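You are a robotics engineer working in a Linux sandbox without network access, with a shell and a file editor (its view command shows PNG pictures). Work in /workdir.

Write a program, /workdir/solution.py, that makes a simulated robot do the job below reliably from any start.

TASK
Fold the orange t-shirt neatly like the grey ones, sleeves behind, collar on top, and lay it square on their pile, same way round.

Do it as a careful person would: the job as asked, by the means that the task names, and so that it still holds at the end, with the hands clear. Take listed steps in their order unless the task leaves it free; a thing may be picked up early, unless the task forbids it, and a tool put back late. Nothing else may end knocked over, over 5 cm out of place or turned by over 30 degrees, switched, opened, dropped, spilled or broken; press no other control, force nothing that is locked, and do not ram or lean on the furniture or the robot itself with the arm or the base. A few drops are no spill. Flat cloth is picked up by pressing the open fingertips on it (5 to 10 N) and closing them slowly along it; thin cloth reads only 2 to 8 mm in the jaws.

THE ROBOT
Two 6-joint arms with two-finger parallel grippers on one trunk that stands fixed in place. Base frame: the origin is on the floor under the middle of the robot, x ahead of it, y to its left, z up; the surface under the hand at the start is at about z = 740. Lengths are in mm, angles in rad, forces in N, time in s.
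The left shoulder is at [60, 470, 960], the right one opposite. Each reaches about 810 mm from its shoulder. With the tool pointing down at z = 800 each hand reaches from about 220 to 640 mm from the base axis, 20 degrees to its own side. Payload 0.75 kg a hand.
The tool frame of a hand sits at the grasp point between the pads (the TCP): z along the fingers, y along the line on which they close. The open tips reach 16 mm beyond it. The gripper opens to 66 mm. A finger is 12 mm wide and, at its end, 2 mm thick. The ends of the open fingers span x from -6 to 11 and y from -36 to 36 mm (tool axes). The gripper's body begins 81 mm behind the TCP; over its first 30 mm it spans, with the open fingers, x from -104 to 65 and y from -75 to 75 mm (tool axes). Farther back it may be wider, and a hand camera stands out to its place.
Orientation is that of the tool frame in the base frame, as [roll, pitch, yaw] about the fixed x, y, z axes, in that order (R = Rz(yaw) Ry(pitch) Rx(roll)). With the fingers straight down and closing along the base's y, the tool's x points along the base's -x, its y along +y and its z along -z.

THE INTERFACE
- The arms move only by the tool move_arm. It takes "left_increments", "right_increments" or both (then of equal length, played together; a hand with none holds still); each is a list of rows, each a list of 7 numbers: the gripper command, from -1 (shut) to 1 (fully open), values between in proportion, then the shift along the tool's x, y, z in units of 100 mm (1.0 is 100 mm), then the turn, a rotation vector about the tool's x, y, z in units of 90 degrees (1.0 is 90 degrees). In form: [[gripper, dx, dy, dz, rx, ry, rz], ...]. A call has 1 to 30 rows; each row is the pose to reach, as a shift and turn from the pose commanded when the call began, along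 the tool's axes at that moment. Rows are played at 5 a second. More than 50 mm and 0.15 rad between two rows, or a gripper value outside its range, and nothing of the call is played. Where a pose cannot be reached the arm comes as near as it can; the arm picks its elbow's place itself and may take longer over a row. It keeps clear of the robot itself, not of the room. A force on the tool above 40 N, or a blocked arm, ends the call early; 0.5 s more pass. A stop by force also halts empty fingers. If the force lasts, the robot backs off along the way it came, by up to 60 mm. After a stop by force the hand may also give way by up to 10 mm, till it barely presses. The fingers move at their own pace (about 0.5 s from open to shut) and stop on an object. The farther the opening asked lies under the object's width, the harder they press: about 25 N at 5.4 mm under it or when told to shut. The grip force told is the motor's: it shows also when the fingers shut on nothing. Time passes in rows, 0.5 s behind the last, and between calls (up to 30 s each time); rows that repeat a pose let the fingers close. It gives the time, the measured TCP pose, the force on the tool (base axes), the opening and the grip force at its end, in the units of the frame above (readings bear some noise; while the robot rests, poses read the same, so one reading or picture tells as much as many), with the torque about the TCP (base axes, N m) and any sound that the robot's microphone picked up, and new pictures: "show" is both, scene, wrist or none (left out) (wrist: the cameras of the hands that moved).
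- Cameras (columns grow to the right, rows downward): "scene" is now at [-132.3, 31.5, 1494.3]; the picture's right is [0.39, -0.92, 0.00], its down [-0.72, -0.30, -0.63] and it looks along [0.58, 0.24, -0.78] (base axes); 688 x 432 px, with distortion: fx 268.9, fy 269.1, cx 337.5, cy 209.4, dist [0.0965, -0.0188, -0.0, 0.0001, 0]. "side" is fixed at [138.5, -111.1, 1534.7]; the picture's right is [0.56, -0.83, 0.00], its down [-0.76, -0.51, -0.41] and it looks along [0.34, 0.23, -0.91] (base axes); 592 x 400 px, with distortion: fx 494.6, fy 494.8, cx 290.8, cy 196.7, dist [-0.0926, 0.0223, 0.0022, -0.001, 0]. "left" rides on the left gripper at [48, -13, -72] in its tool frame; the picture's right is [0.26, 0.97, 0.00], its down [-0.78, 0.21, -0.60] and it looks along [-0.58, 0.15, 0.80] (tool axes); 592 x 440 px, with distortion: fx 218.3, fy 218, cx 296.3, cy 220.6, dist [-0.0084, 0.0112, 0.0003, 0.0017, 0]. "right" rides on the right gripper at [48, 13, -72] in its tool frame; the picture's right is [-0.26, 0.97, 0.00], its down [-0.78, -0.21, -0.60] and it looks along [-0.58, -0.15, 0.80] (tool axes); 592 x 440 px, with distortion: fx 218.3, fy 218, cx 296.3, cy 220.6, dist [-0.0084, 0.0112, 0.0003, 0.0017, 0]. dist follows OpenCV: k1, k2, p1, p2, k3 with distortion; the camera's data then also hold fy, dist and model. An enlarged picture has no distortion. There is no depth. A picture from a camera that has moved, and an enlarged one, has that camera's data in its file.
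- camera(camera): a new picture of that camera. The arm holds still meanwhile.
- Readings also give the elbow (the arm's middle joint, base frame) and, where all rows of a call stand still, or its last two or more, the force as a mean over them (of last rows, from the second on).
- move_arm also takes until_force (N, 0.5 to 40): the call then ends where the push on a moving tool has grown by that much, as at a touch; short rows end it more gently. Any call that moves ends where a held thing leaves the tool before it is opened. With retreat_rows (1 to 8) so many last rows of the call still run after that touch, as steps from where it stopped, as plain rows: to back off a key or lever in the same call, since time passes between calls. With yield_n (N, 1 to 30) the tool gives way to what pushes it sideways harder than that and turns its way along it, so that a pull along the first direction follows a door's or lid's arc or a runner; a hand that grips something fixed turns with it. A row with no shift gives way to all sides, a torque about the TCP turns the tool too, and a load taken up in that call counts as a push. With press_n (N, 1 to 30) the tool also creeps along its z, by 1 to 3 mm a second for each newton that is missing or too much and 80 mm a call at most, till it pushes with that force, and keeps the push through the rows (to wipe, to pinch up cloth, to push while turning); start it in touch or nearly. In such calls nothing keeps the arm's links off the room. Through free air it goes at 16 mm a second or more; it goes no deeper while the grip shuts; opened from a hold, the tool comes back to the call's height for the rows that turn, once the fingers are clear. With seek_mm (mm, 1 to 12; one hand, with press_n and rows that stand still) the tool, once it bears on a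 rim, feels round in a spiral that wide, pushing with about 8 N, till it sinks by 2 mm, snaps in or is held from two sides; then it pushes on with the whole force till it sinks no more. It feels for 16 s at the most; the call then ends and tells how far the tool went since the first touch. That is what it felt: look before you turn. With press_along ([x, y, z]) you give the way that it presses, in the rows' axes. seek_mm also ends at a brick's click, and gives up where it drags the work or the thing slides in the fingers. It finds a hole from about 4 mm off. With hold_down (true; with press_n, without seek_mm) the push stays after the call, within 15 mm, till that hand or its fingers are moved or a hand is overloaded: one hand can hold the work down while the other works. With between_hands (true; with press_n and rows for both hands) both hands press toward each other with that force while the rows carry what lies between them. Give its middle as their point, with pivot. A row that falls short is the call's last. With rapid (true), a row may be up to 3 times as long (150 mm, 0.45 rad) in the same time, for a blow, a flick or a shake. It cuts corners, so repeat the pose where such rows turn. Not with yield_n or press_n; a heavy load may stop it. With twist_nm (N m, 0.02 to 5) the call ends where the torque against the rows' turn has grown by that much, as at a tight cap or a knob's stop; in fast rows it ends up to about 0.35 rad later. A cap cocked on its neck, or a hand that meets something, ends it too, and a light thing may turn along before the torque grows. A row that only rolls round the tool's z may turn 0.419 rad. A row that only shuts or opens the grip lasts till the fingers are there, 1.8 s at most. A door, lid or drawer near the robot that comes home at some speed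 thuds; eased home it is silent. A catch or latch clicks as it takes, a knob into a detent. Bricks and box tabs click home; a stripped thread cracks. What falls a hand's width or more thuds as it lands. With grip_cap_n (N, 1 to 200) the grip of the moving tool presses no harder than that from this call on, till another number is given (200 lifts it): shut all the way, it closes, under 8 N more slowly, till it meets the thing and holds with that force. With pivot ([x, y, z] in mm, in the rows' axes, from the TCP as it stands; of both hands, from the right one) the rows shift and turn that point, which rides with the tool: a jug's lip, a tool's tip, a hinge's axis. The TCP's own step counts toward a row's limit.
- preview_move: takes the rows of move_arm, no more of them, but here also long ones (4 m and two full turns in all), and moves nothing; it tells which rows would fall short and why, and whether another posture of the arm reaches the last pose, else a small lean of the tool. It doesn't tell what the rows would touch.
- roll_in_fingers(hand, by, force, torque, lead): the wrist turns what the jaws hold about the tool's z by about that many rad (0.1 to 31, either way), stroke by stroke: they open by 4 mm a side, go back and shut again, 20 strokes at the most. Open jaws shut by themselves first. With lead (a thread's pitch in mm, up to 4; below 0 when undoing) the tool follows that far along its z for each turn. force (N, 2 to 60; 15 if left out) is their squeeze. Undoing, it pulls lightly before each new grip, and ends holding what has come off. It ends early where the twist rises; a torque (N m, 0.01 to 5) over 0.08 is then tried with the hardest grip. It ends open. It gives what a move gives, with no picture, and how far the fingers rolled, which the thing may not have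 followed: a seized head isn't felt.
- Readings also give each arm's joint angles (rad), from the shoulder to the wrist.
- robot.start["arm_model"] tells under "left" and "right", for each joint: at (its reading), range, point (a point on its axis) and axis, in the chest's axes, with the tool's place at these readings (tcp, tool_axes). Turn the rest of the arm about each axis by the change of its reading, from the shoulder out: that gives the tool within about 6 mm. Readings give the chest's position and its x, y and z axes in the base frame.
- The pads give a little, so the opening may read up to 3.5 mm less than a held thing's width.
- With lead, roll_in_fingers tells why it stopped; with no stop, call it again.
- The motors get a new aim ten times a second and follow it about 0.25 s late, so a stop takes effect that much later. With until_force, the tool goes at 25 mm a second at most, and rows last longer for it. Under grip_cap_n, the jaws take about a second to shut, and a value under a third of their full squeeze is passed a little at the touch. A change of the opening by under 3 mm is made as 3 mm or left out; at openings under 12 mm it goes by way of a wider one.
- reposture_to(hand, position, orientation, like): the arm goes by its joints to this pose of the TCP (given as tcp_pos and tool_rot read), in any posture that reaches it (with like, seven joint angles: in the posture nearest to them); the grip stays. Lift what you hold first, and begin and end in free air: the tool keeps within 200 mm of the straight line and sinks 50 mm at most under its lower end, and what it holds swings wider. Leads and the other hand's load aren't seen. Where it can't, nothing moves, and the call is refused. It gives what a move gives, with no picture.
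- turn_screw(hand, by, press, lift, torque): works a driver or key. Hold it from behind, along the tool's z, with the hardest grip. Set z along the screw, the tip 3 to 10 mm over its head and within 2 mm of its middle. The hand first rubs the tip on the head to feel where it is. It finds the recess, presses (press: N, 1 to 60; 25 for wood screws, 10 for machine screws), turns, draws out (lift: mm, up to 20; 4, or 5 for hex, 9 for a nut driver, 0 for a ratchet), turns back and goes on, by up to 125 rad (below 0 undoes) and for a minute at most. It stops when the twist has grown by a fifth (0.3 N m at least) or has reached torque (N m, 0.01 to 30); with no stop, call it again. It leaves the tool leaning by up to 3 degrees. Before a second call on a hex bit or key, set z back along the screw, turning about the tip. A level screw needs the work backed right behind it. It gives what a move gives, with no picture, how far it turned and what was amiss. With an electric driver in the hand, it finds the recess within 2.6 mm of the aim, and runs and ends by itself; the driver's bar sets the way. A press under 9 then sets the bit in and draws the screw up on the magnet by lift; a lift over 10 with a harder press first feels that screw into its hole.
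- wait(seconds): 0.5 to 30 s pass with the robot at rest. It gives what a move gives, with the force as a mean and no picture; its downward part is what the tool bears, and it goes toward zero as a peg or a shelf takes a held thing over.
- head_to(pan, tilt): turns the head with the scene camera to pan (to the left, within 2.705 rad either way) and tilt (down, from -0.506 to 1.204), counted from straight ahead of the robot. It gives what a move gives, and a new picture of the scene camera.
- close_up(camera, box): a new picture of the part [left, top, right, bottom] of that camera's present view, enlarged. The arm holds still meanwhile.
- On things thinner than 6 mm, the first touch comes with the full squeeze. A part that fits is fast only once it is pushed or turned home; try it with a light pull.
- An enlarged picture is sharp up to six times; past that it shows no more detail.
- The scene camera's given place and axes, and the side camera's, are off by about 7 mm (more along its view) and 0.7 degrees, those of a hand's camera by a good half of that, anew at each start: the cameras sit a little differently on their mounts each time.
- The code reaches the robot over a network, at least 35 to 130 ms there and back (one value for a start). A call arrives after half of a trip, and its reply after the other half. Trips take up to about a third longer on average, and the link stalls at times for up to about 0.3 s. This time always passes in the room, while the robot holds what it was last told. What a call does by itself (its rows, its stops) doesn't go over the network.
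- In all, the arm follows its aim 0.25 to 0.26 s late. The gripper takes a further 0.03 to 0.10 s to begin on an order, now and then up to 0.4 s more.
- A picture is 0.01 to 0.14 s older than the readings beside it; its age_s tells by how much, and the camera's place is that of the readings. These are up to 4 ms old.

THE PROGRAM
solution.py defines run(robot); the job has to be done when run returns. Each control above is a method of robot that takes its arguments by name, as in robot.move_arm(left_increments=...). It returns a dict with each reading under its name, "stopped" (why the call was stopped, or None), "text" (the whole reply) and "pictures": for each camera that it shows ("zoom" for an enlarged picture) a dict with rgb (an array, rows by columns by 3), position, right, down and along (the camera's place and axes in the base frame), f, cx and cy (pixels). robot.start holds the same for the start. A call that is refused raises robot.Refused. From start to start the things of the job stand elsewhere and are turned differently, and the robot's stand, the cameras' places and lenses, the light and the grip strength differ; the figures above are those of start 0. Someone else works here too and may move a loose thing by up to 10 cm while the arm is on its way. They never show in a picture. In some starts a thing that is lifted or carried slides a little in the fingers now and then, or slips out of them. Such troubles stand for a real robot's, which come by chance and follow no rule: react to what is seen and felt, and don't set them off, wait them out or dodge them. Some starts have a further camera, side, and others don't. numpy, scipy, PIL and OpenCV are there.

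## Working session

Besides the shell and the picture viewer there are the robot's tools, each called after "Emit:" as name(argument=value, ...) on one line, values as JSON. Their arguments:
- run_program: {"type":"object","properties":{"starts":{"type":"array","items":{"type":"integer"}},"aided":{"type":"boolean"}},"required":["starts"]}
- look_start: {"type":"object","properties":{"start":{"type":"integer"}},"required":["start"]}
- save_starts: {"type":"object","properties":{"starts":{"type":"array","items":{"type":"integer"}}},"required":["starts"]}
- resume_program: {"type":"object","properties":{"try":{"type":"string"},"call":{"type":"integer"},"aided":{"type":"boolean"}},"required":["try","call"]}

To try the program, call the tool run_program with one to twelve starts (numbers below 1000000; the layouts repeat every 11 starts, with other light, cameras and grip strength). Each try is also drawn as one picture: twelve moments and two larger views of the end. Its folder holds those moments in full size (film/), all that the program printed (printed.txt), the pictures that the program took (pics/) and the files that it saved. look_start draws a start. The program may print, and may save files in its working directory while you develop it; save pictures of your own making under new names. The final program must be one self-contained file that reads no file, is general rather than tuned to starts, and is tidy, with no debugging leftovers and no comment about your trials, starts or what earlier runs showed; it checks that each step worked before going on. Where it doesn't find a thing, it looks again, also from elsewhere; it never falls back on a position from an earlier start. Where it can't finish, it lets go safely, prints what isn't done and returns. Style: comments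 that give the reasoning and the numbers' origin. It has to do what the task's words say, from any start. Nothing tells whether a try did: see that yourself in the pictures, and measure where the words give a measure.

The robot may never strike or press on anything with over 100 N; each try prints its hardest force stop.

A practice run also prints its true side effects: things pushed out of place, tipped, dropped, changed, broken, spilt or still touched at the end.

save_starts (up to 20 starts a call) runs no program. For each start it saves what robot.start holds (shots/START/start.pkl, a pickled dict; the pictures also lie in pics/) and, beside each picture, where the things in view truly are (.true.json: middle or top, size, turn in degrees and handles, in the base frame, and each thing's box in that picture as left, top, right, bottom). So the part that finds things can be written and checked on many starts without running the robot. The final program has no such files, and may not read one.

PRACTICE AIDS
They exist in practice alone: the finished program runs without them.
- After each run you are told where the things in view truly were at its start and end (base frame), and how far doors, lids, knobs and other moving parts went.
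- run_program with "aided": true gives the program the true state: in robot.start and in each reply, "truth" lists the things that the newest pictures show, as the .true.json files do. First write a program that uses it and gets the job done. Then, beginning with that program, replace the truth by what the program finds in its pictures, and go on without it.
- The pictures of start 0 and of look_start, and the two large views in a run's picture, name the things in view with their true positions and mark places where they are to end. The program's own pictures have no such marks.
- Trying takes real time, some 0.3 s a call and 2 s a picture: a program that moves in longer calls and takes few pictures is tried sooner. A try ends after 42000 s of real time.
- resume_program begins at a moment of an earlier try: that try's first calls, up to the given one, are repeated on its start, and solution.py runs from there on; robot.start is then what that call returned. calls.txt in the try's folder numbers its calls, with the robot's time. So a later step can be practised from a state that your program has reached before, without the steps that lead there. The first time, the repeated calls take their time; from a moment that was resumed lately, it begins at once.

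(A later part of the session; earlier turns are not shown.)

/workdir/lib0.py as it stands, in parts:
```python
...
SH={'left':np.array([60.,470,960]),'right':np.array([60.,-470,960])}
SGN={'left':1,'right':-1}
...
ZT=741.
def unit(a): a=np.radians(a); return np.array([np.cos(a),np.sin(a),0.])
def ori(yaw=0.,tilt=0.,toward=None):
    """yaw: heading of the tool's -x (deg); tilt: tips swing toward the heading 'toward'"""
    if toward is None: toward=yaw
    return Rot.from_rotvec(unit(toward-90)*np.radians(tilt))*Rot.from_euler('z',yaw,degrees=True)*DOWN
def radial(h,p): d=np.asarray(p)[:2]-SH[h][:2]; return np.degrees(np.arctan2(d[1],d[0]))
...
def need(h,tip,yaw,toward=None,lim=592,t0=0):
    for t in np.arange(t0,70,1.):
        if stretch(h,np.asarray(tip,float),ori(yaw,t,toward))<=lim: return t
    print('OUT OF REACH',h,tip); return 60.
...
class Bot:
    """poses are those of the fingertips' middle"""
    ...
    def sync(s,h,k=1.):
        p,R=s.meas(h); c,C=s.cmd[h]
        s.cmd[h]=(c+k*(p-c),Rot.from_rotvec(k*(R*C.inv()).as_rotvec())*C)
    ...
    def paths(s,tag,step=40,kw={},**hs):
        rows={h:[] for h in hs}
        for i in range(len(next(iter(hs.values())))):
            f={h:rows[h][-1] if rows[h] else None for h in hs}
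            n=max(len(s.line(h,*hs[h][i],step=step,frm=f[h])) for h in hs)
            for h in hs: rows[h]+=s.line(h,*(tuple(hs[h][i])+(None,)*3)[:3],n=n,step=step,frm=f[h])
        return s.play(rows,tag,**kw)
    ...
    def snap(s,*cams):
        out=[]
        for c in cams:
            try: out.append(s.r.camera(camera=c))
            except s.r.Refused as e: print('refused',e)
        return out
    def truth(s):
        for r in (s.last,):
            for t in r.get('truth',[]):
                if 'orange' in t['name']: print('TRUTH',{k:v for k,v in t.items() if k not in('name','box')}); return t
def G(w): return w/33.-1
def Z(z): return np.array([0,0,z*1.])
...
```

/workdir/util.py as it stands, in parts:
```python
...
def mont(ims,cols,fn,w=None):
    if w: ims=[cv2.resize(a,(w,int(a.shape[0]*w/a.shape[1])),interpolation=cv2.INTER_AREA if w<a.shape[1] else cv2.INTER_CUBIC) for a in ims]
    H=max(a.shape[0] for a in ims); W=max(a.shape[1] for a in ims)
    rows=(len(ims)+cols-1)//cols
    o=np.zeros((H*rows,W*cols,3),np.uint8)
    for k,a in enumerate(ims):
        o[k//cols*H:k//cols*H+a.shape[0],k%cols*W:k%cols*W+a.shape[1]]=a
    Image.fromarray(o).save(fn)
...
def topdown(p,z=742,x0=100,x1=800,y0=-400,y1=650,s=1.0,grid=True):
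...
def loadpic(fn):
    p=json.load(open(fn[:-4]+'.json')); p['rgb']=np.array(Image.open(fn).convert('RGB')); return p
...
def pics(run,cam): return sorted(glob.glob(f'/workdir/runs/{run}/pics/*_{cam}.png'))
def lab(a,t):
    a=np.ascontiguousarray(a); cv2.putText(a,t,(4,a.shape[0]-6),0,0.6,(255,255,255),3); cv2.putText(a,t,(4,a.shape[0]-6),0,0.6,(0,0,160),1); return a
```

View /workdir/tmp/a.png

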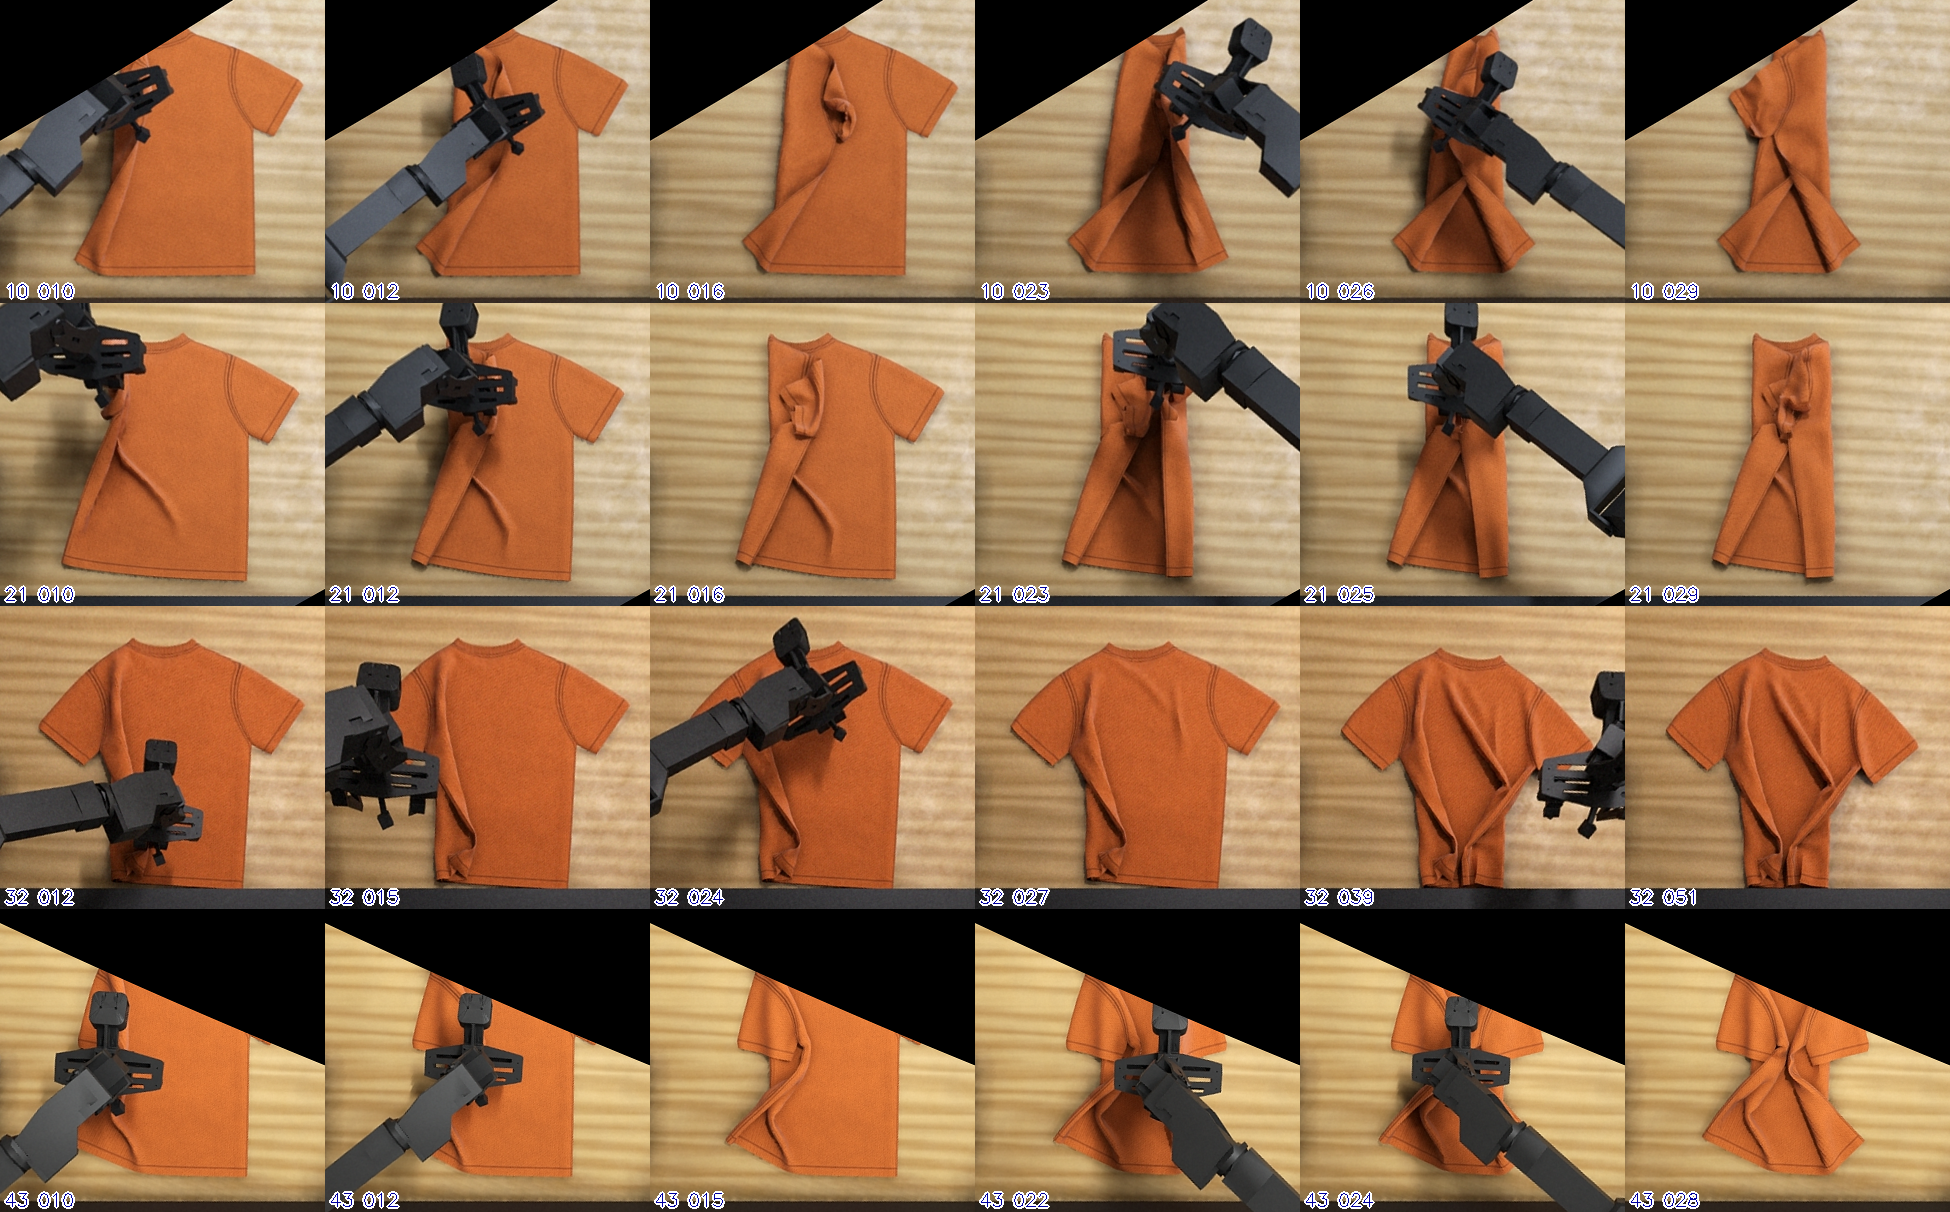

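View /workdir/tmp/b.png

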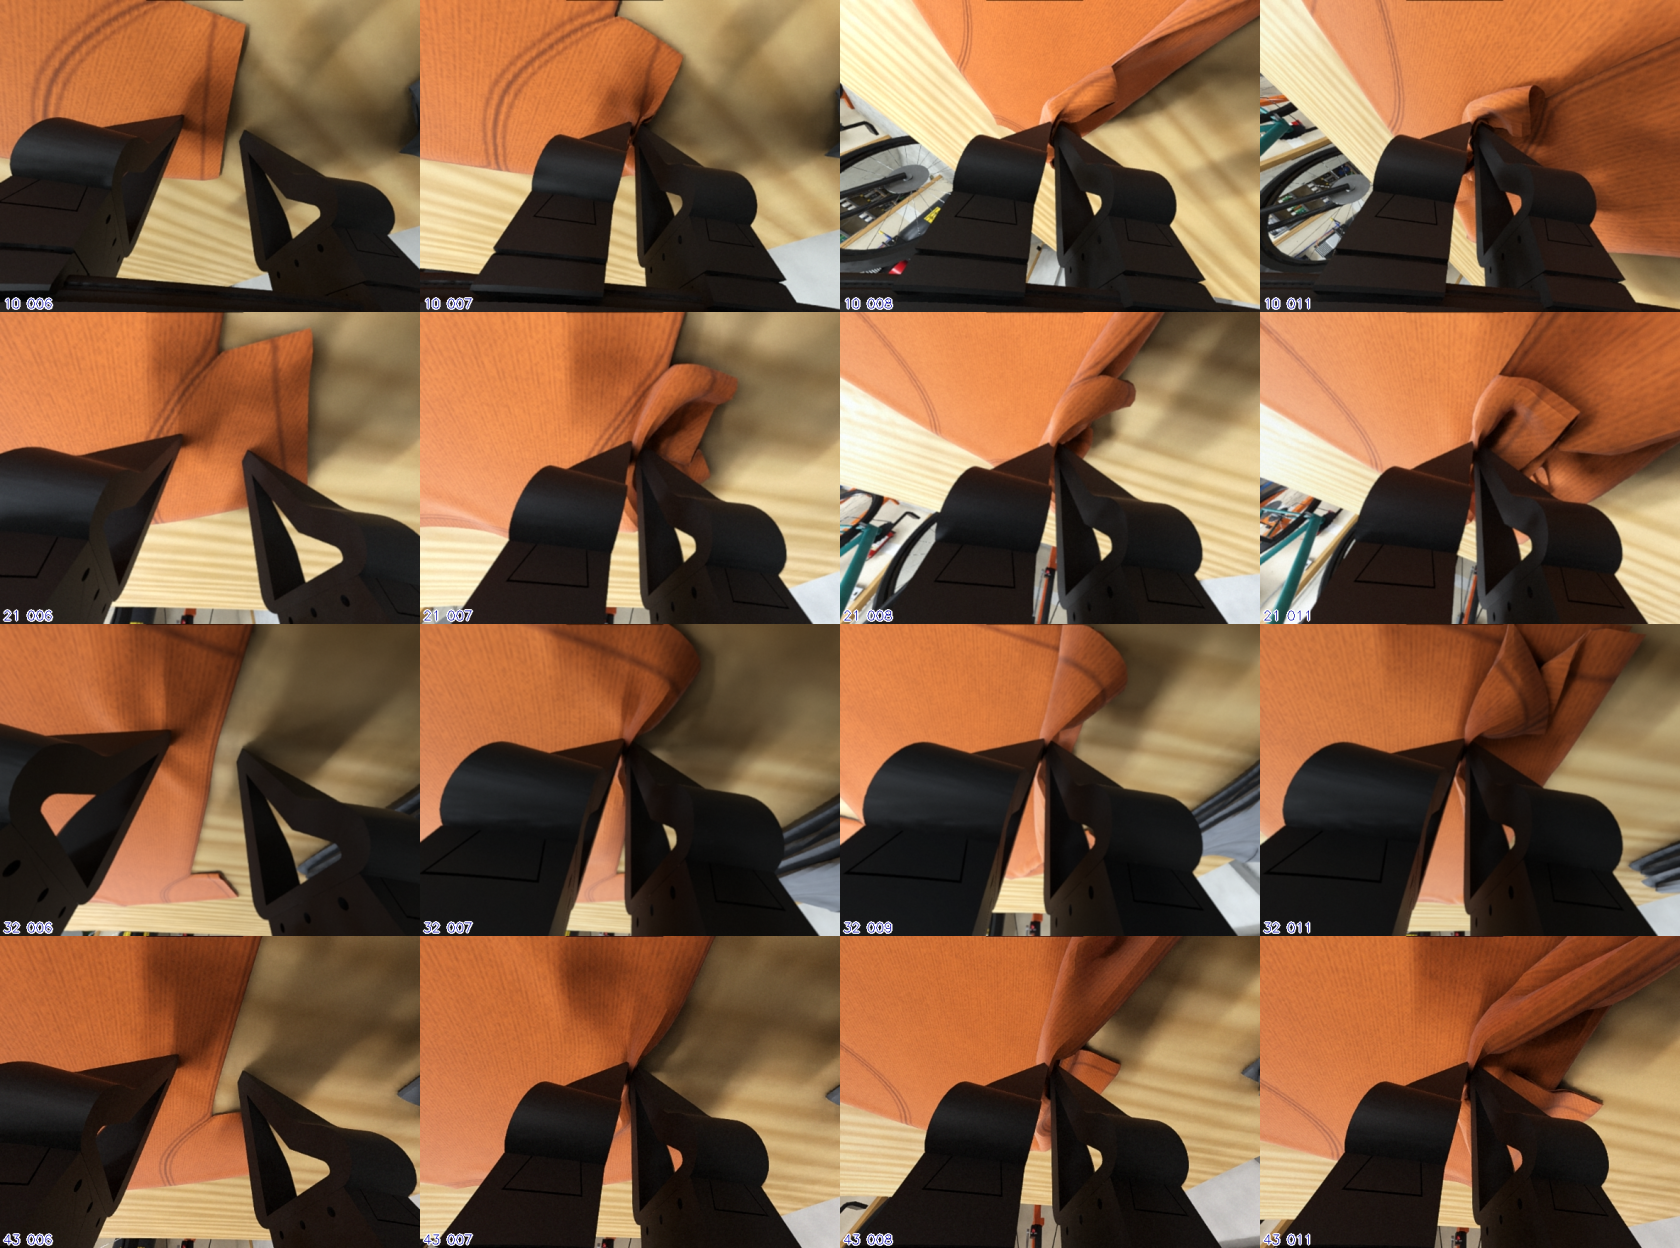

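```bash
cd /workdir; cat >> lib0.py <<'E'
_log=open('log.txt','w')
def print(*a):
    _log.write(' '.join(str(x) for x in a)+'\n'); _log.flush()
def fz(b,h): return (b.last.get(h+'_mean force') or b.last[h+'_wrist_force'])[2]
def low(R,w):
    """how far the lowest corner of the fingertips lies under their middle"""
    return max(-R.apply([x,y,0])[2] for x in(-8.5,8.5) for y in(-w/2,w/2))
def land(b,spec,force=8,show='wrist'):
    """spec: hand -> (point on table, R, opening)"""
    b.paths('above',**{h:[(P+Z(70),R,G(w)),(P+Z(18+low(R,w)),R,None,3)] for h,(P,R,w) in spec.items()})
    for h in spec: b.sync(h,0.6)
    T={h:P+Z(low(R,w)-4) for h,(P,R,w) in spec.items()}
    b.paths('press',**{h:[(T[h]+Z(7),spec[h][1],None,1),(T[h],None,None,2),(None,None,None,2)] for h in spec})
    for i in range(3):
        d={h:np.clip((force-fz(b,h))/1.8,-4,4) for h in spec if abs(force-fz(b,h))>2.5}
        if not d: break
        b.paths('trim',**{h:[(b.cmd[h][0]-Z(d[h]),None,None,1),(None,None,None,2)] for h in d})
    if show:
        for h in spec: b.snap(h)
def close(b,shift,show='wrist'):
    b.paths('close',kw=dict(show=show),**{h:[(b.cmd[h][0]+s*0.8,None,G(13),4),(b.cmd[h][0]+s,None,-1,1),(b.cmd[h][0]+s+Z(3),None,-1,2)] for h,s in shift.items()})
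def fit(pts,model):
    pts=np.array(pts,float)[:,:2]; model=np.array(model,float)
    a=pts-pts.mean(0); m=model-model.mean(0)
    th=np.arctan2((m[:,0]*a[:,1]-m[:,1]*a[:,0]).sum(),(m*a).sum())
    u=np.array([np.cos(th),np.sin(th),0]); v=np.array([-u[1],u[0],0])
    o=np.append(pts.mean(0),ZT)-u*model.mean(0)[0]-v*model.mean(0)[1]
    return pose(o[0],o[1],np.degrees(th))
def pose(x,y,th):
    u=unit(th); v=unit(th+90); o=np.array([x,y,ZT])
    return (lambda a,b,z=0: o+u*a+v*b+Z(z)),th
OWN=[(0,-166.5),(0,166.5),(346.5,252),(346.5,-252)]
PARK={'left':([330,420,1000],ori(0),1),'right':([330,-420,1000],ori(0),1)}
def look(b,hs=SH):
    b.paths('park',step=48,kw=dict(show='scene'),**{h:[PARK[h]] for h in hs})
    t=b.truth()
    for h in hs: b.sync(h,0.6)
    f=b.r.start['pictures']['scene']['f']/284
    b.r.close_up(camera='scene',box=[int(344-140*f),int(216-125*f),int(344+140*f),int(216+52*f)])
    return t
E
cat > exp.py <<'E'
def slide(b,W,th,W2,th2):
    spec={}; end={}
    for h,s in SGN.items():
        P=W(350,s*120); Q=W2(350,s*120); yaw=radial(h,P)
        t=max(need(h,P,yaw),need(h,Q,yaw+th2-th))
        spec[h]=(P,ori(yaw,t),66); end[h]=(Q-P,ori(yaw+th2-th,t))
    land(b,spec,force=6,show=None)
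    b.paths('slide',step=10,**{h:[(b.cmd[h][0]+d,R,None)] for h,(d,R) in end.items()})
    b.snap('side')
    b.paths('up',**{h:[(b.cmd[h][0]+Z(25),None,None,2),(b.cmd[h][0]+Z(90)-unit(radial(h,b.cmd[h][0]))*40,None,None)] for h in end})
def side(b,W,th,W2,s,V):
    hb='left' if s>0 else 'right'; ha='right' if s>0 else 'left'
    dp=V['deep']; w=V['w']; E=92
    mA=np.array([0,166.5])+dp*np.array([.72,-.69]); mB=np.array([346,256])+dp*np.array([-.33,-.94])
    M={ha:mA,hb:mB}; yaw={ha:th+s*50,hb:th-s*19}
    out={ha:unit(yaw[ha]+s*90),hb:unit(yaw[hb]+s*90)}
    spec={}
    for h in M:
        P=W(M[h][0],s*M[h][1])+out[h]*(w/2+1)
        t=need(h,P,yaw[h]); print(h,'tilt',t)
        spec[h]=(P,ori(yaw[h],t),w)
    land(b,spec,force=V.get('force',8))
    close(b,{h:-out[h]*(w/2-2)*V.get('keep',1) for h in M})
    yaw={h:yaw[h]-th for h in M}
    def o(h,p,t0=0):
        tw=radial(h,p) if h==hb else s*70
        return ori(yaw[h],need(h,p,yaw[h],tw,t0=t0),tw)
    tA=need(ha,W2(mA[0],s*mA[1]),yaw[ha],s*70)
    b.paths('lift',**{h:[(W(M[h][0],s*M[h][1],12),None,None,2)] for h in M})
    for h in M: b.sync(h,0.5)
    b.paths('drag',step=16,**{h:[(W2(M[h][0],s*M[h][1],12),o(h,W2(M[h][0],s*M[h][1],12)),None)] for h in M})
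    b.snap('side')
    N=12; ways={h:[] for h in M}; zend=V['zend']
    tB=need(hb,W2(mB[0],s*(2*E+6-mB[1]-V['sweep']),zend),yaw[hb],radial(hb,W2(mB[0],s*(2*E+6-mB[1]))))
    print('tB',tB)
    for k in range(1,N+1):
        a=np.pi*k/N
        for h in M:
            v0=M[h][1]; v1=2*E+6-v0; L=(v0-v1)/2
            p=W2(M[h][0],s*(v0+(v1-v0)*(1-np.cos(a))/2),12+(zend-12)*k/N+V['H']*L*np.sin(a))
            ways[h].append((p,o(h,p,tA+(V['tA']-tA)*k/N if h==ha else tB*min(1,k/(N-2))),None))
    b.paths('arc1',step=35,**{h:v[:7] for h,v in ways.items()}); b.snap('side')
    b.paths('arc2',step=35,kw=dict(show='wrist'),**{h:v[7:] for h,v in ways.items()}); b.snap('side')
    ways={}
    for h in M:
        p,R=b.cmd[h]; e=p+unit(-s*90)*V['sweep']+Z(1); ax=R.apply([0,0,-1.])
        ways[h]=[(p+Z(1),R,G(22),2),(e,R,None,2),(e+Z(30)+ax*20,R,None,2),(e+Z(90)+ax*90,R,None)]
    b.paths('rel',**ways)
VARS={284.1:dict(deep=25,w=40,H=0.8,zend=12,sweep=0,tA=40),
      291.2:dict(deep=25,w=40,H=0.8,zend=12,sweep=20,tA=45),
      292.5:dict(deep=18,w=32,H=0.6,zend=16,sweep=0,tA=40),
      276.4:dict(deep=33,w=46,H=0.9,zend=12,sweep=20,tA=20),
      311.3:dict(deep=25,w=40,H=0.8,zend=12,sweep=12,tA=40,keep=0.5),
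      345.6:dict(deep=25,w=40,H=0.8,zend=22,sweep=12,tA=40),
      273.0:dict(deep=25,w=40,H=0.8,zend=12,sweep=12,tA=40,force=12),
      277.0:dict(deep=20,w=40,H=0.7,zend=12,sweep=12,tA=40)}
def run(robot):
    b=Bot(robot)
    V=VARS[robot.start['pictures']['scene']['f']]; print(V)
    W,th=fit(b.truth()['own_corners'],OWN)
    robot.head_to(pan=0.1,tilt=0.95)
    X=250
    o=W(0,0)
    if abs(o[0]-X)>12 or abs(th)>3:
        slide(b,W,th,*pose(X,o[1],0))
    t=look(b); W,th=fit(t['own_corners'],OWN)
    first=-1 if W(0,0)[1]>0 else 1
    for s in (first,-first):
        ix=[1,2] if s>0 else [0,3]
        W,th=fit([t['own_corners'][i] for i in ix],[OWN[i] for i in ix])
        side(b,W,th,pose(X,s*max(35,s*W(0,0)[1]+10),0)[0],s,V)
        t=look(b)
E
cat lib0.py exp.py > solution.py
```

```text
(no output)
```

Emit:
run_program(starts=[10,21,32,43,4,9,1,2], aided=true)

```text
start 10: the program ran to its end; ended at 64 s after 43 calls; force stops 0; side effects: none; picture: runs/005_start10/film.png
truly, at the start (base frame, mm): orange t-shirt middle [440.0, -12.0, 742.0], its own corners (two of the hem, then the upper outer ends) [[205.0, -174.0, 742.0], [212.0, 159.0, 742.0], [560.0, 238.0, 743.0], [550.0, -267.0, 743.0]], the middle of its top edge [643.0, -16.0, 742.0], 100% lying open; folded grey t-shirt middle [335.0, 375.0, 771.0], turned -89.0 degrees; folded grey t-shirt middle [345.0, 379.0, 750.0], turned -91.0 degrees
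truly, at the end (base frame, mm): orange t-shirt middle [472.0, -19.0, 747.0], its own corners (two of the hem, then the upper outer ends) [[258.0, -79.0, 759.0], [238.0, 69.0, 752.0], [572.0, -57.0, 752.0], [576.0, 12.0, 758.0]], the middle of its top edge [674.0, -29.0, 742.0], 57% lying open; folded grey t-shirt middle [335.0, 375.0, 771.0], turned -89.0 degrees; folded grey t-shirt middle [345.0, 379.0, 750.0], turned -91.0 degrees

start 21: the program ran to its end; ended at 71 s after 42 calls; force stops 0; side effects: none; picture: runs/005_start21/film.png
truly, at the start (base frame, mm): orange t-shirt middle [440.0, -12.0, 742.0], its own corners (two of the hem, then the upper outer ends) [[205.0, -174.0, 742.0], [212.0, 159.0, 742.0], [560.0, 238.0, 743.0], [550.0, -267.0, 743.0]], the middle of its top edge [643.0, -16.0, 742.0], 100% lying open; folded grey t-shirt middle [335.0, 375.0, 771.0], turned -89.0 degrees; folded grey t-shirt middle [345.0, 379.0, 750.0], turned -91.0 degrees
truly, at the end (base frame, mm): orange t-shirt middle [474.0, -16.0, 747.0], its own corners (two of the hem, then the upper outer ends) [[262.0, -46.0, 758.0], [246.0, 79.0, 751.0], [571.0, -63.0, 751.0], [574.0, 25.0, 752.0]], the middle of its top edge [676.0, -31.0, 742.0], 56% lying open; folded grey t-shirt middle [335.0, 375.0, 771.0], turned -89.0 degrees; folded grey t-shirt middle [345.0, 379.0, 750.0], turned -91.0 degrees

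start 32: the program ran to its end; ended at 59 s after 44 calls; force stops 0; side effects: none; picture: runs/005_start32/film.png
truly, at the start (base frame, mm): orange t-shirt middle [440.0, -12.0, 742.0], its own corners (two of the hem, then the upper outer ends) [[205.0, -174.0, 742.0], [212.0, 159.0, 742.0], [560.0, 238.0, 743.0], [550.0, -267.0, 743.0]], the middle of its top edge [643.0, -16.0, 742.0], 100% lying open; folded grey t-shirt middle [335.0, 375.0, 771.0], turned -89.0 degrees; folded grey t-shirt middle [345.0, 379.0, 750.0], turned -91.0 degrees
truly, at the end (base frame, mm): orange t-shirt middle [477.0, -10.0, 742.0], its own corners (two of the hem, then the upper outer ends) [[246.0, -177.0, 742.0], [246.0, 156.0, 742.0], [589.0, 241.0, 741.0], [587.0, -257.0, 741.0]], the middle of its top edge [678.0, -10.0, 742.0], 100% lying open; folded grey t-shirt middle [335.0, 375.0, 771.0], turned -89.0 degrees; folded grey t-shirt middle [345.0, 379.0, 750.0], turned -91.0 degrees

start 43: the program ran to its end; ended at 73 s after 43 calls; force stops 0; side effects: none; picture: runs/005_start43/film.png
truly, at the start (base frame, mm): orange t-shirt middle [440.0, -12.0, 742.0], its own corners (two of the hem, then the upper outer ends) [[206.0, -174.0, 742.0], [212.0, 159.0, 742.0], [560.0, 238.0, 743.0], [550.0, -266.0, 743.0]], the middle of its top edge [643.0, -16.0, 742.0], 100% lying open; folded grey t-shirt middle [335.0, 375.0, 771.0], turned -89.0 degrees; folded grey t-shirt middle [345.0, 379.0, 750.0], turned -91.0 degrees
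truly, at the end (base frame, mm): orange t-shirt middle [481.0, -24.0, 748.0], its own corners (two of the hem, then the upper outer ends) [[268.0, -70.0, 759.0], [296.0, 130.0, 742.0], [565.0, -61.0, 764.0], [569.0, 23.0, 763.0]], the middle of its top edge [683.0, -33.0, 742.0], 52% lying open; folded grey t-shirt middle [335.0, 375.0, 771.0], turned -89.0 degrees; folded grey t-shirt middle [345.0, 379.0, 750.0], turned -91.0 degrees

start 4: the program ran to its end; ended at 58 s after 43 calls; force stops 0; side effects: none; picture: runs/005_start4/film.png
truly, at the start (base frame, mm): orange t-shirt middle [418.0, 38.0, 742.0], its own corners (two of the hem, then the upper outer ends) [[190.0, -133.0, 742.0], [183.0, 200.0, 742.0], [528.0, 293.0, 743.0], [538.0, -212.0, 743.0]], the middle of its top edge [621.0, 42.0, 742.0], 100% lying open; folded grey t-shirt middle [373.0, 429.0, 771.0], turned -87.0 degrees; folded grey t-shirt middle [384.0, 435.0, 750.0], turned -90.0 degrees
truly, at the end (base frame, mm): orange t-shirt middle [486.0, 19.0, 746.0], its own corners (two of the hem, then the upper outer ends) [[284.0, -48.0, 752.0], [246.0, 110.0, 755.0], [584.0, -7.0, 756.0], [582.0, 61.0, 751.0]], the middle of its top edge [687.0, 31.0, 742.0], 62% lying open; folded grey t-shirt middle [373.0, 429.0, 771.0], turned -87.0 degrees; folded grey t-shirt middle [384.0, 435.0, 750.0], turned -90.0 degrees

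start 9: the program ran to its end; ended at 47 s after 34 calls; force stops 0; side effects: none; picture: runs/005_start9/film.png
truly, at the start (base frame, mm): orange t-shirt middle [486.0, 80.0, 742.0], its own corners (two of the hem, then the upper outer ends) [[262.0, -96.0, 742.0], [248.0, 236.0, 742.0], [590.0, 337.0, 743.0], [612.0, -167.0, 743.0]], the middle of its top edge [689.0, 89.0, 742.0], 100% lying open; folded grey t-shirt middle [361.0, 460.0, 771.0], turned -86.0 degrees; folded grey t-shirt middle [374.0, 466.0, 750.0], turned -89.0 degrees
truly, at the end (base frame, mm): orange t-shirt middle [488.0, 21.0, 747.0], its own corners (two of the hem, then the upper outer ends) [[270.0, -64.0, 759.0], [249.0, 106.0, 756.0], [583.0, -7.0, 758.0], [577.0, 75.0, 748.0]], the middle of its top edge [692.0, 29.0, 742.0], 59% lying open; folded grey t-shirt middle [361.0, 460.0, 771.0], turned -86.0 degrees; folded grey t-shirt middle [374.0, 466.0, 750.0], turned -89.0 degrees

start 1: the program ran to its end; ended at 59 s after 44 calls; force stops 0; side effects: none; picture: runs/005_start1/film.png
truly, at the start (base frame, mm): orange t-shirt middle [436.0, 63.0, 742.0], its own corners (two of the hem, then the upper outer ends) [[223.0, -126.0, 742.0], [189.0, 205.0, 742.0], [525.0, 325.0, 743.0], [576.0, -177.0, 743.0]], the middle of its top edge [638.0, 83.0, 742.0], 100% lying open; folded grey t-shirt middle [364.0, 461.0, 771.0], turned -87.0 degrees; folded grey t-shirt middle [375.0, 467.0, 750.0], turned -90.0 degrees
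truly, at the end (base frame, mm): orange t-shirt middle [468.0, 32.0, 746.0], its own corners (two of the hem, then the upper outer ends) [[273.0, -78.0, 751.0], [233.0, 134.0, 742.0], [574.0, 240.0, 742.0], [539.0, 82.0, 757.0]], the middle of its top edge [639.0, 81.0, 742.0], 72% lying open; folded grey t-shirt middle [364.0, 461.0, 771.0], turned -87.0 degrees; folded grey t-shirt middle [375.0, 467.0, 750.0], turned -90.0 degrees

start 2: the program ran to its end; ended at 56 s after 41 calls; force stops 0; side effects: none; picture: runs/005_start2/film.png
truly, at the start (base frame, mm): orange t-shirt middle [445.0, -39.0, 742.0], its own corners (two of the hem, then the upper outer ends) [[223.0, -219.0, 742.0], [205.0, 114.0, 742.0], [546.0, 219.0, 743.0], [574.0, -285.0, 743.0]], the middle of its top edge [648.0, -28.0, 742.0], 100% lying open; folded grey t-shirt middle [362.0, 358.0, 771.0], turned -88.0 degrees; folded grey t-shirt middle [373.0, 363.0, 750.0], turned -90.0 degrees
truly, at the end (base frame, mm): orange t-shirt middle [479.0, -42.0, 744.0], its own corners (two of the hem, then the upper outer ends) [[262.0, -181.0, 742.0], [251.0, 97.0, 758.0], [567.0, -55.0, 752.0], [585.0, -271.0, 741.0]], the middle of its top edge [680.0, -22.0, 742.0], 83% lying open; folded grey t-shirt middle [362.0, 358.0, 771.0], turned -88.0 degrees; folded grey t-shirt middle [373.0, 363.0, 750.0], turned -90.0 degrees
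```

```bash
cd /workdir; ls runs; ls runs/*start9; cat runs/*start9/log.txt | cut -c1-200
```

```text
002_start0
004_start10
004_start21
004_start32
004_start43
005_start1
005_start10
005_start2
005_start21
005_start32
005_start4
005_start43
005_start9
calls.txt
film
film.png
log.txt
pics
printed.txt
solution.py
{'deep': 25, 'w': 40, 'H': 0.8, 'zend': 22, 'sweep': 12, 'tA': 40}
TRUTH {'centre': [486.0, 80.0, 742.0], 'corners': [[248.0, 236.0, 742.0], [262.0, -96.0, 742.0], [612.0, -167.0, 743.0], [590.0, 337.0, 743.0]], 'top_z': 748.0, 'own_corners': [[262.0, -96.0, 742.0], 
park     t=3.5 rt=9 l p=[333.5 418.1 998.3] e=[ 3.5 -1.9 -1.7] er=[-0.3  0.  -0.1] F=[4.9, -1.3, 1.7] w=66.0 ff=0.1
park     t=3.5 rt=9 r p=[ 331.  -420.2  998.1] e=[ 1.  -0.2 -1.9] er=[ 0.7  0.6 -0.2] F=[4.9, 0.6, 2.0] w=66.0 ff=0.1
TRUTH {'centre': [486.0, 80.0, 742.0], 'corners': [[248.0, 236.0, 742.0], [262.0, -96.0, 742.0], [612.0, -167.0, 743.0], [590.0, 337.0, 743.0]], 'top_z': 748.0, 'own_corners': [[262.0, -96.0, 742.0], 
left tilt 2.0
right tilt 10.0
above    t=7.7 rt=18 l p=[263.2 -87.7 757.5] e=[-0.7  4.5 -1.8] er=[ 0.8 -0.4  0. ] F=[-3.8, 9.5, 0.7] w=40.0 ff=0.1
above    t=7.7 rt=18 r p=[ 611.5 -166.6  762.6] e=[1.5 0.8 2.1] er=[ 0.4  0.1 -0. ] F=[-5.5, -2.5, 2.8] w=40.0 ff=0.0
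press    t=9.3 rt=33 l p=[263.6 -91.4 741.9] e=[-0.3  0.8  4.6] er=[ 0.5 -0.2 -0.4] F=[-4.05, 10.86, 8.46] w=40.0 ff=0.0
press    t=9.3 rt=33 r p=[ 610.9 -165.8  744.2] e=[0.9 1.6 5.7] er=[ 0.2 -0.4 -0.3] F=[-4.02, -2.79, 5.11] w=39.8 ff=0.1
trim     t=10.5 rt=53 r p=[ 611.1 -165.7  744.1] e=[1.1 1.7 7.2] er=[ 0.3 -0.4 -0.3] F=[-6.13, -4.21, 6.19] w=39.8 ff=0.2
close    t=12.6 rt=98 l p=[274.7 -84.6 743.1] e=[-2.4 -4.5  2.8] er=[-0.3 -0.4 -0.4] F=[-3.4, 5.9, 3.3] w=2.2 ff=6.3
close    t=12.6 rt=98 r p=[ 606.9 -154.2  743.2] e=[ 3.4 -3.5  3.3] er=[-0.  -0.2 -0.2] F=[2.5, -0.2, 5.6] w=2.3 ff=5.6
lift     t=13.8 rt=119 l p=[276.6 -79.3 743.1] e=[-2.8 -1.2 -9.9] er=[ 0.7 -0.  -0.3] F=[3.0, -11.6, -0.6] w=2.2 ff=5.8
lift     t=13.8 rt=119 r p=[ 603.1 -153.   743.1] e=[ 0.8 -5.1 -9.9] er=[-0.4  0.2 -0.4] F=[5.9, 1.6, -0.3] w=2.3 ff=5.4
drag     t=16.0 rt=158 l p=[ 271.5 -179.   755.8] e=[3.5 5.2 2.8] er=[ 0.8 -0.   0.2] F=[-3.6, 10.7, 2.3] w=2.2 ff=5.5
drag     t=16.0 rt=158 r p=[ 584.3 -263.8  745.1] e=[-3.5  3.7 -7.9] er=[-0.   0.7  0.1] F=[11.5, 3.9, -3.6] w=2.3 ff=4.8
tB 37.0
arc1     t=18.6 rt=202 l p=[ 269.9 -112.2  790.6] e=[  1.9   3.7 -10.1] er=[ 1.5  0.3 -0.1] F=[2.8, -8.8, -3.9] w=2.0 ff=5.4
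arc1     t=18.6 rt=202 r p=[582.1 -93.2 870. ] e=[-5.7  1.2  4.9] er=[-0.5  0.3  0.6] F=[-8.9, -6.2, 0.0] w=2.3 ff=4.9
arc2     t=20.6 rt=242 l p=[267.8 -77.4 768.8] e=[-0.2 -1.7  5.8] er=[-0.2 -0.4 -0.4] F=[0.8, -2.2, 0.8] w=2.0 ff=4.8
arc2     t=20.6 rt=242 r p=[584.8   9.4 766.5] e=[-2.9  1.9  3.5] er=[-0.4 -0.2  0.2] F=[-6.6, -4.9, 2.4] w=2.3 ff=5.3
rel      t=23.5 rt=284 l p=[248.7  -8.4 918.7] e=[ 0.5  1.  -4.2] er=[ 0.1 -0.1  0.1] F=[2.7, -5.2, -2.3] w=22.0 ff=0.1
rel      t=23.5 rt=284 r p=[546.  -16.7 916.3] e=[-1.6  0.2 -9.5] er=[-0.6  0.6 -0.1] F=[9.3, 7.6, -0.7] w=22.3 ff=0.0
park     t=26.1 rt=290 l p=[ 327.8  420.6 1001.1] e=[-2.2  0.6  1.1] er=[-1.3  0.1  0.1] F=[-3.9, 1.0, -2.5] w=66.0 ff=0.0
park     t=26.1 rt=290 r p=[ 329.7 -417.4 1001.1] e=[-0.3  2.6  1.1] er=[ 0.7 -0.5  0.2] F=[4.3, 2.2, 1.8] w=65.5 ff=0.1
TRUTH {'centre': [475.0, 4.0, 744.0], 'corners': [[243.0, 132.0, 742.0], [251.0, -134.0, 751.0], [678.0, -100.0, 742.0], [590.0, 226.0, 742.0]], 'top_z': 768.0, 'own_corners': [[251.0, -84.0, 759.0], 
right tilt 11.0
left tilt 0.0
above    t=30.3 rt=300 r p=[243.1 127.7 762.7] e=[-3.2 -0.9  2.1] er=[-0.5 -0.4  0.4] F=[-0.1, 1.2, 2.0] w=39.8 ff=0.0
above    t=30.3 rt=300 l p=[589.9 227.8 761.3] e=[3.1 1.8 2.3] er=[-0.3  0.1  0.2] F=[1.1, -0.6, 2.9] w=40.3 ff=0.0
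press    t=31.4 rt=313 r p=[243.5 130.5 751.4] e=[-2.8  1.8 12.8] er=[-0.  -0.5  1. ] F=[-1.9, -2.8, 5.5] w=39.8 ff=0.2
press    t=31.4 rt=313 l p=[590.7 227.5 743.8] e=[3.8 1.6 6.8] er=[-0.4 -0.2  0. ] F=[-4.0, 2.1, 6.7] w=40.1 ff=0.0
close    t=33.4 rt=360 r p=[244.4 125.4 750. ] e=[-15.9   8.    8.4] er=[ 0.9  0.3 -0.4] F=[0.6, 14.6, 5.6] w=0.0 ff=16.7
close    t=33.4 rt=360 l p=[585.7 216.3 743. ] e=[4.4 7.5 3. ] er=[ 0.1 -0.5  0.3] F=[0.2, 1.0, 4.2] w=1.7 ff=6.4
lift     t=34.6 rt=385 r p=[249.8 118.6 750.7] e=[-12.8   3.1  -2.3] er=[-0.2  0.2  0.3] F=[0.8, 12.1, -0.3] w=0.0 ff=17.0
lift     t=34.6 rt=385 l p=[578.  210.6 744.7] e=[-2.4  4.7 -8.3] er=[ 0.6  0.8 -0.1] F=[-4.2, 1.9, -0.4] w=1.7 ff=6.1
drag     t=36.2 rt=417 r p=[275.9 178.2 756.1] e=[ 7.9 -6.   3.1] er=[-1.2 -0.2 -0.1] F=[-4.2, -11.6, 2.3] w=0.0 ff=16.2
drag     t=36.2 rt=417 l p=[583.7 264.4 743.7] e=[-4.1 -3.1 -9.3] er=[0.4 1.  0.1] F=[11.8, -5.0, -2.5] w=1.7 ff=5.4
tB 37.0
arc1     t=38.8 rt=460 r p=[272.5 109.7 791.1] e=[ 4.5 -6.3 -9.7] er=[-2.   0.3 -0.3] F=[4.2, 9.1, -3.8] w=0.0 ff=16.6
arc1     t=38.8 rt=460 l p=[584.4  96.4 869. ] e=[-3.3  2.   3.9] er=[0.4 0.4 0.1] F=[-7.3, 5.1, 0.0] w=1.7 ff=5.9
arc2     t=40.5 rt=494 r p=[274.5  73.7 770.8] e=[ 6.5 -2.   7.8] er=[-0.1 -0.3  0.1] F=[1.2, 2.5, 1.0] w=0.0 ff=16.6
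arc2     t=40.5 rt=494 l p=[589.8  -4.  763.9] e=[2.  3.5 0.9] er=[0.6 0.2 0.1] F=[-8.5, 7.1, 3.6] w=1.7 ff=6.5
rel      t=44.0 rt=541 r p=[253.5   8.3 923.4] e=[ 5.3 -1.1  0.5] er=[-0.9 -0.2  0.1] F=[2.2, 7.0, -2.6] w=22.2 ff=0.1
rel      t=44.0 rt=541 l p=[549.1  16.  916.3] e=[ 1.5 -0.9 -9.6] er=[0.9 0.5 0.2] F=[9.3, -7.5, -1.0] w=21.5 ff=0.0
park     t=46.7 rt=549 l p=[332.5 418.5 999.7] e=[ 2.5 -1.5 -0.3] er=[-0.6 -0.6  0. ] F=[5.2, -0.7, -0.9] w=65.8 ff=0.1
park     t=46.7 rt=549 r p=[ 330.9 -418.4 1005.3] e=[0.9 1.6 5.3] er=[ 0.5  0.2 -0.2] F=[-4.5, -0.4, -2.4] w=66.0 ff=0.1
TRUTH {'centre': [488.0, 21.0, 747.0], 'corners': [[251.0, 124.0, 752.0], [275.0, -114.0, 752.0], [695.0, -49.0, 750.0], [677.0, 119.0, 747.0]], 'top_z': 765.0, 'own_corners': [[270.0, -64.0, 759.0], 
```

```bash
cd /workdir; python3 -c "
from util import *
ims=[];R=(10,21,32,43,4,9,1,2)
for k in range(3):
 for r in R:
  x=pics(f'005_start{r}','zoom')[k]
  ims+=[lab(topdown(loadpic(x),z=746,x0=200,x1=740,y0=-280,y1=300,s=0.8 if k==2 else 0.8,grid=False),f'{r} '+x[-12:-9])]
mont([ims[i+j] for i in (0,4) for j in range(4)][:0]+ims[8:12]+ims[16:20]+ims[12:16]+ims[20:24],4,'tmp/a.png')
"
```

```text
(no output)
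```

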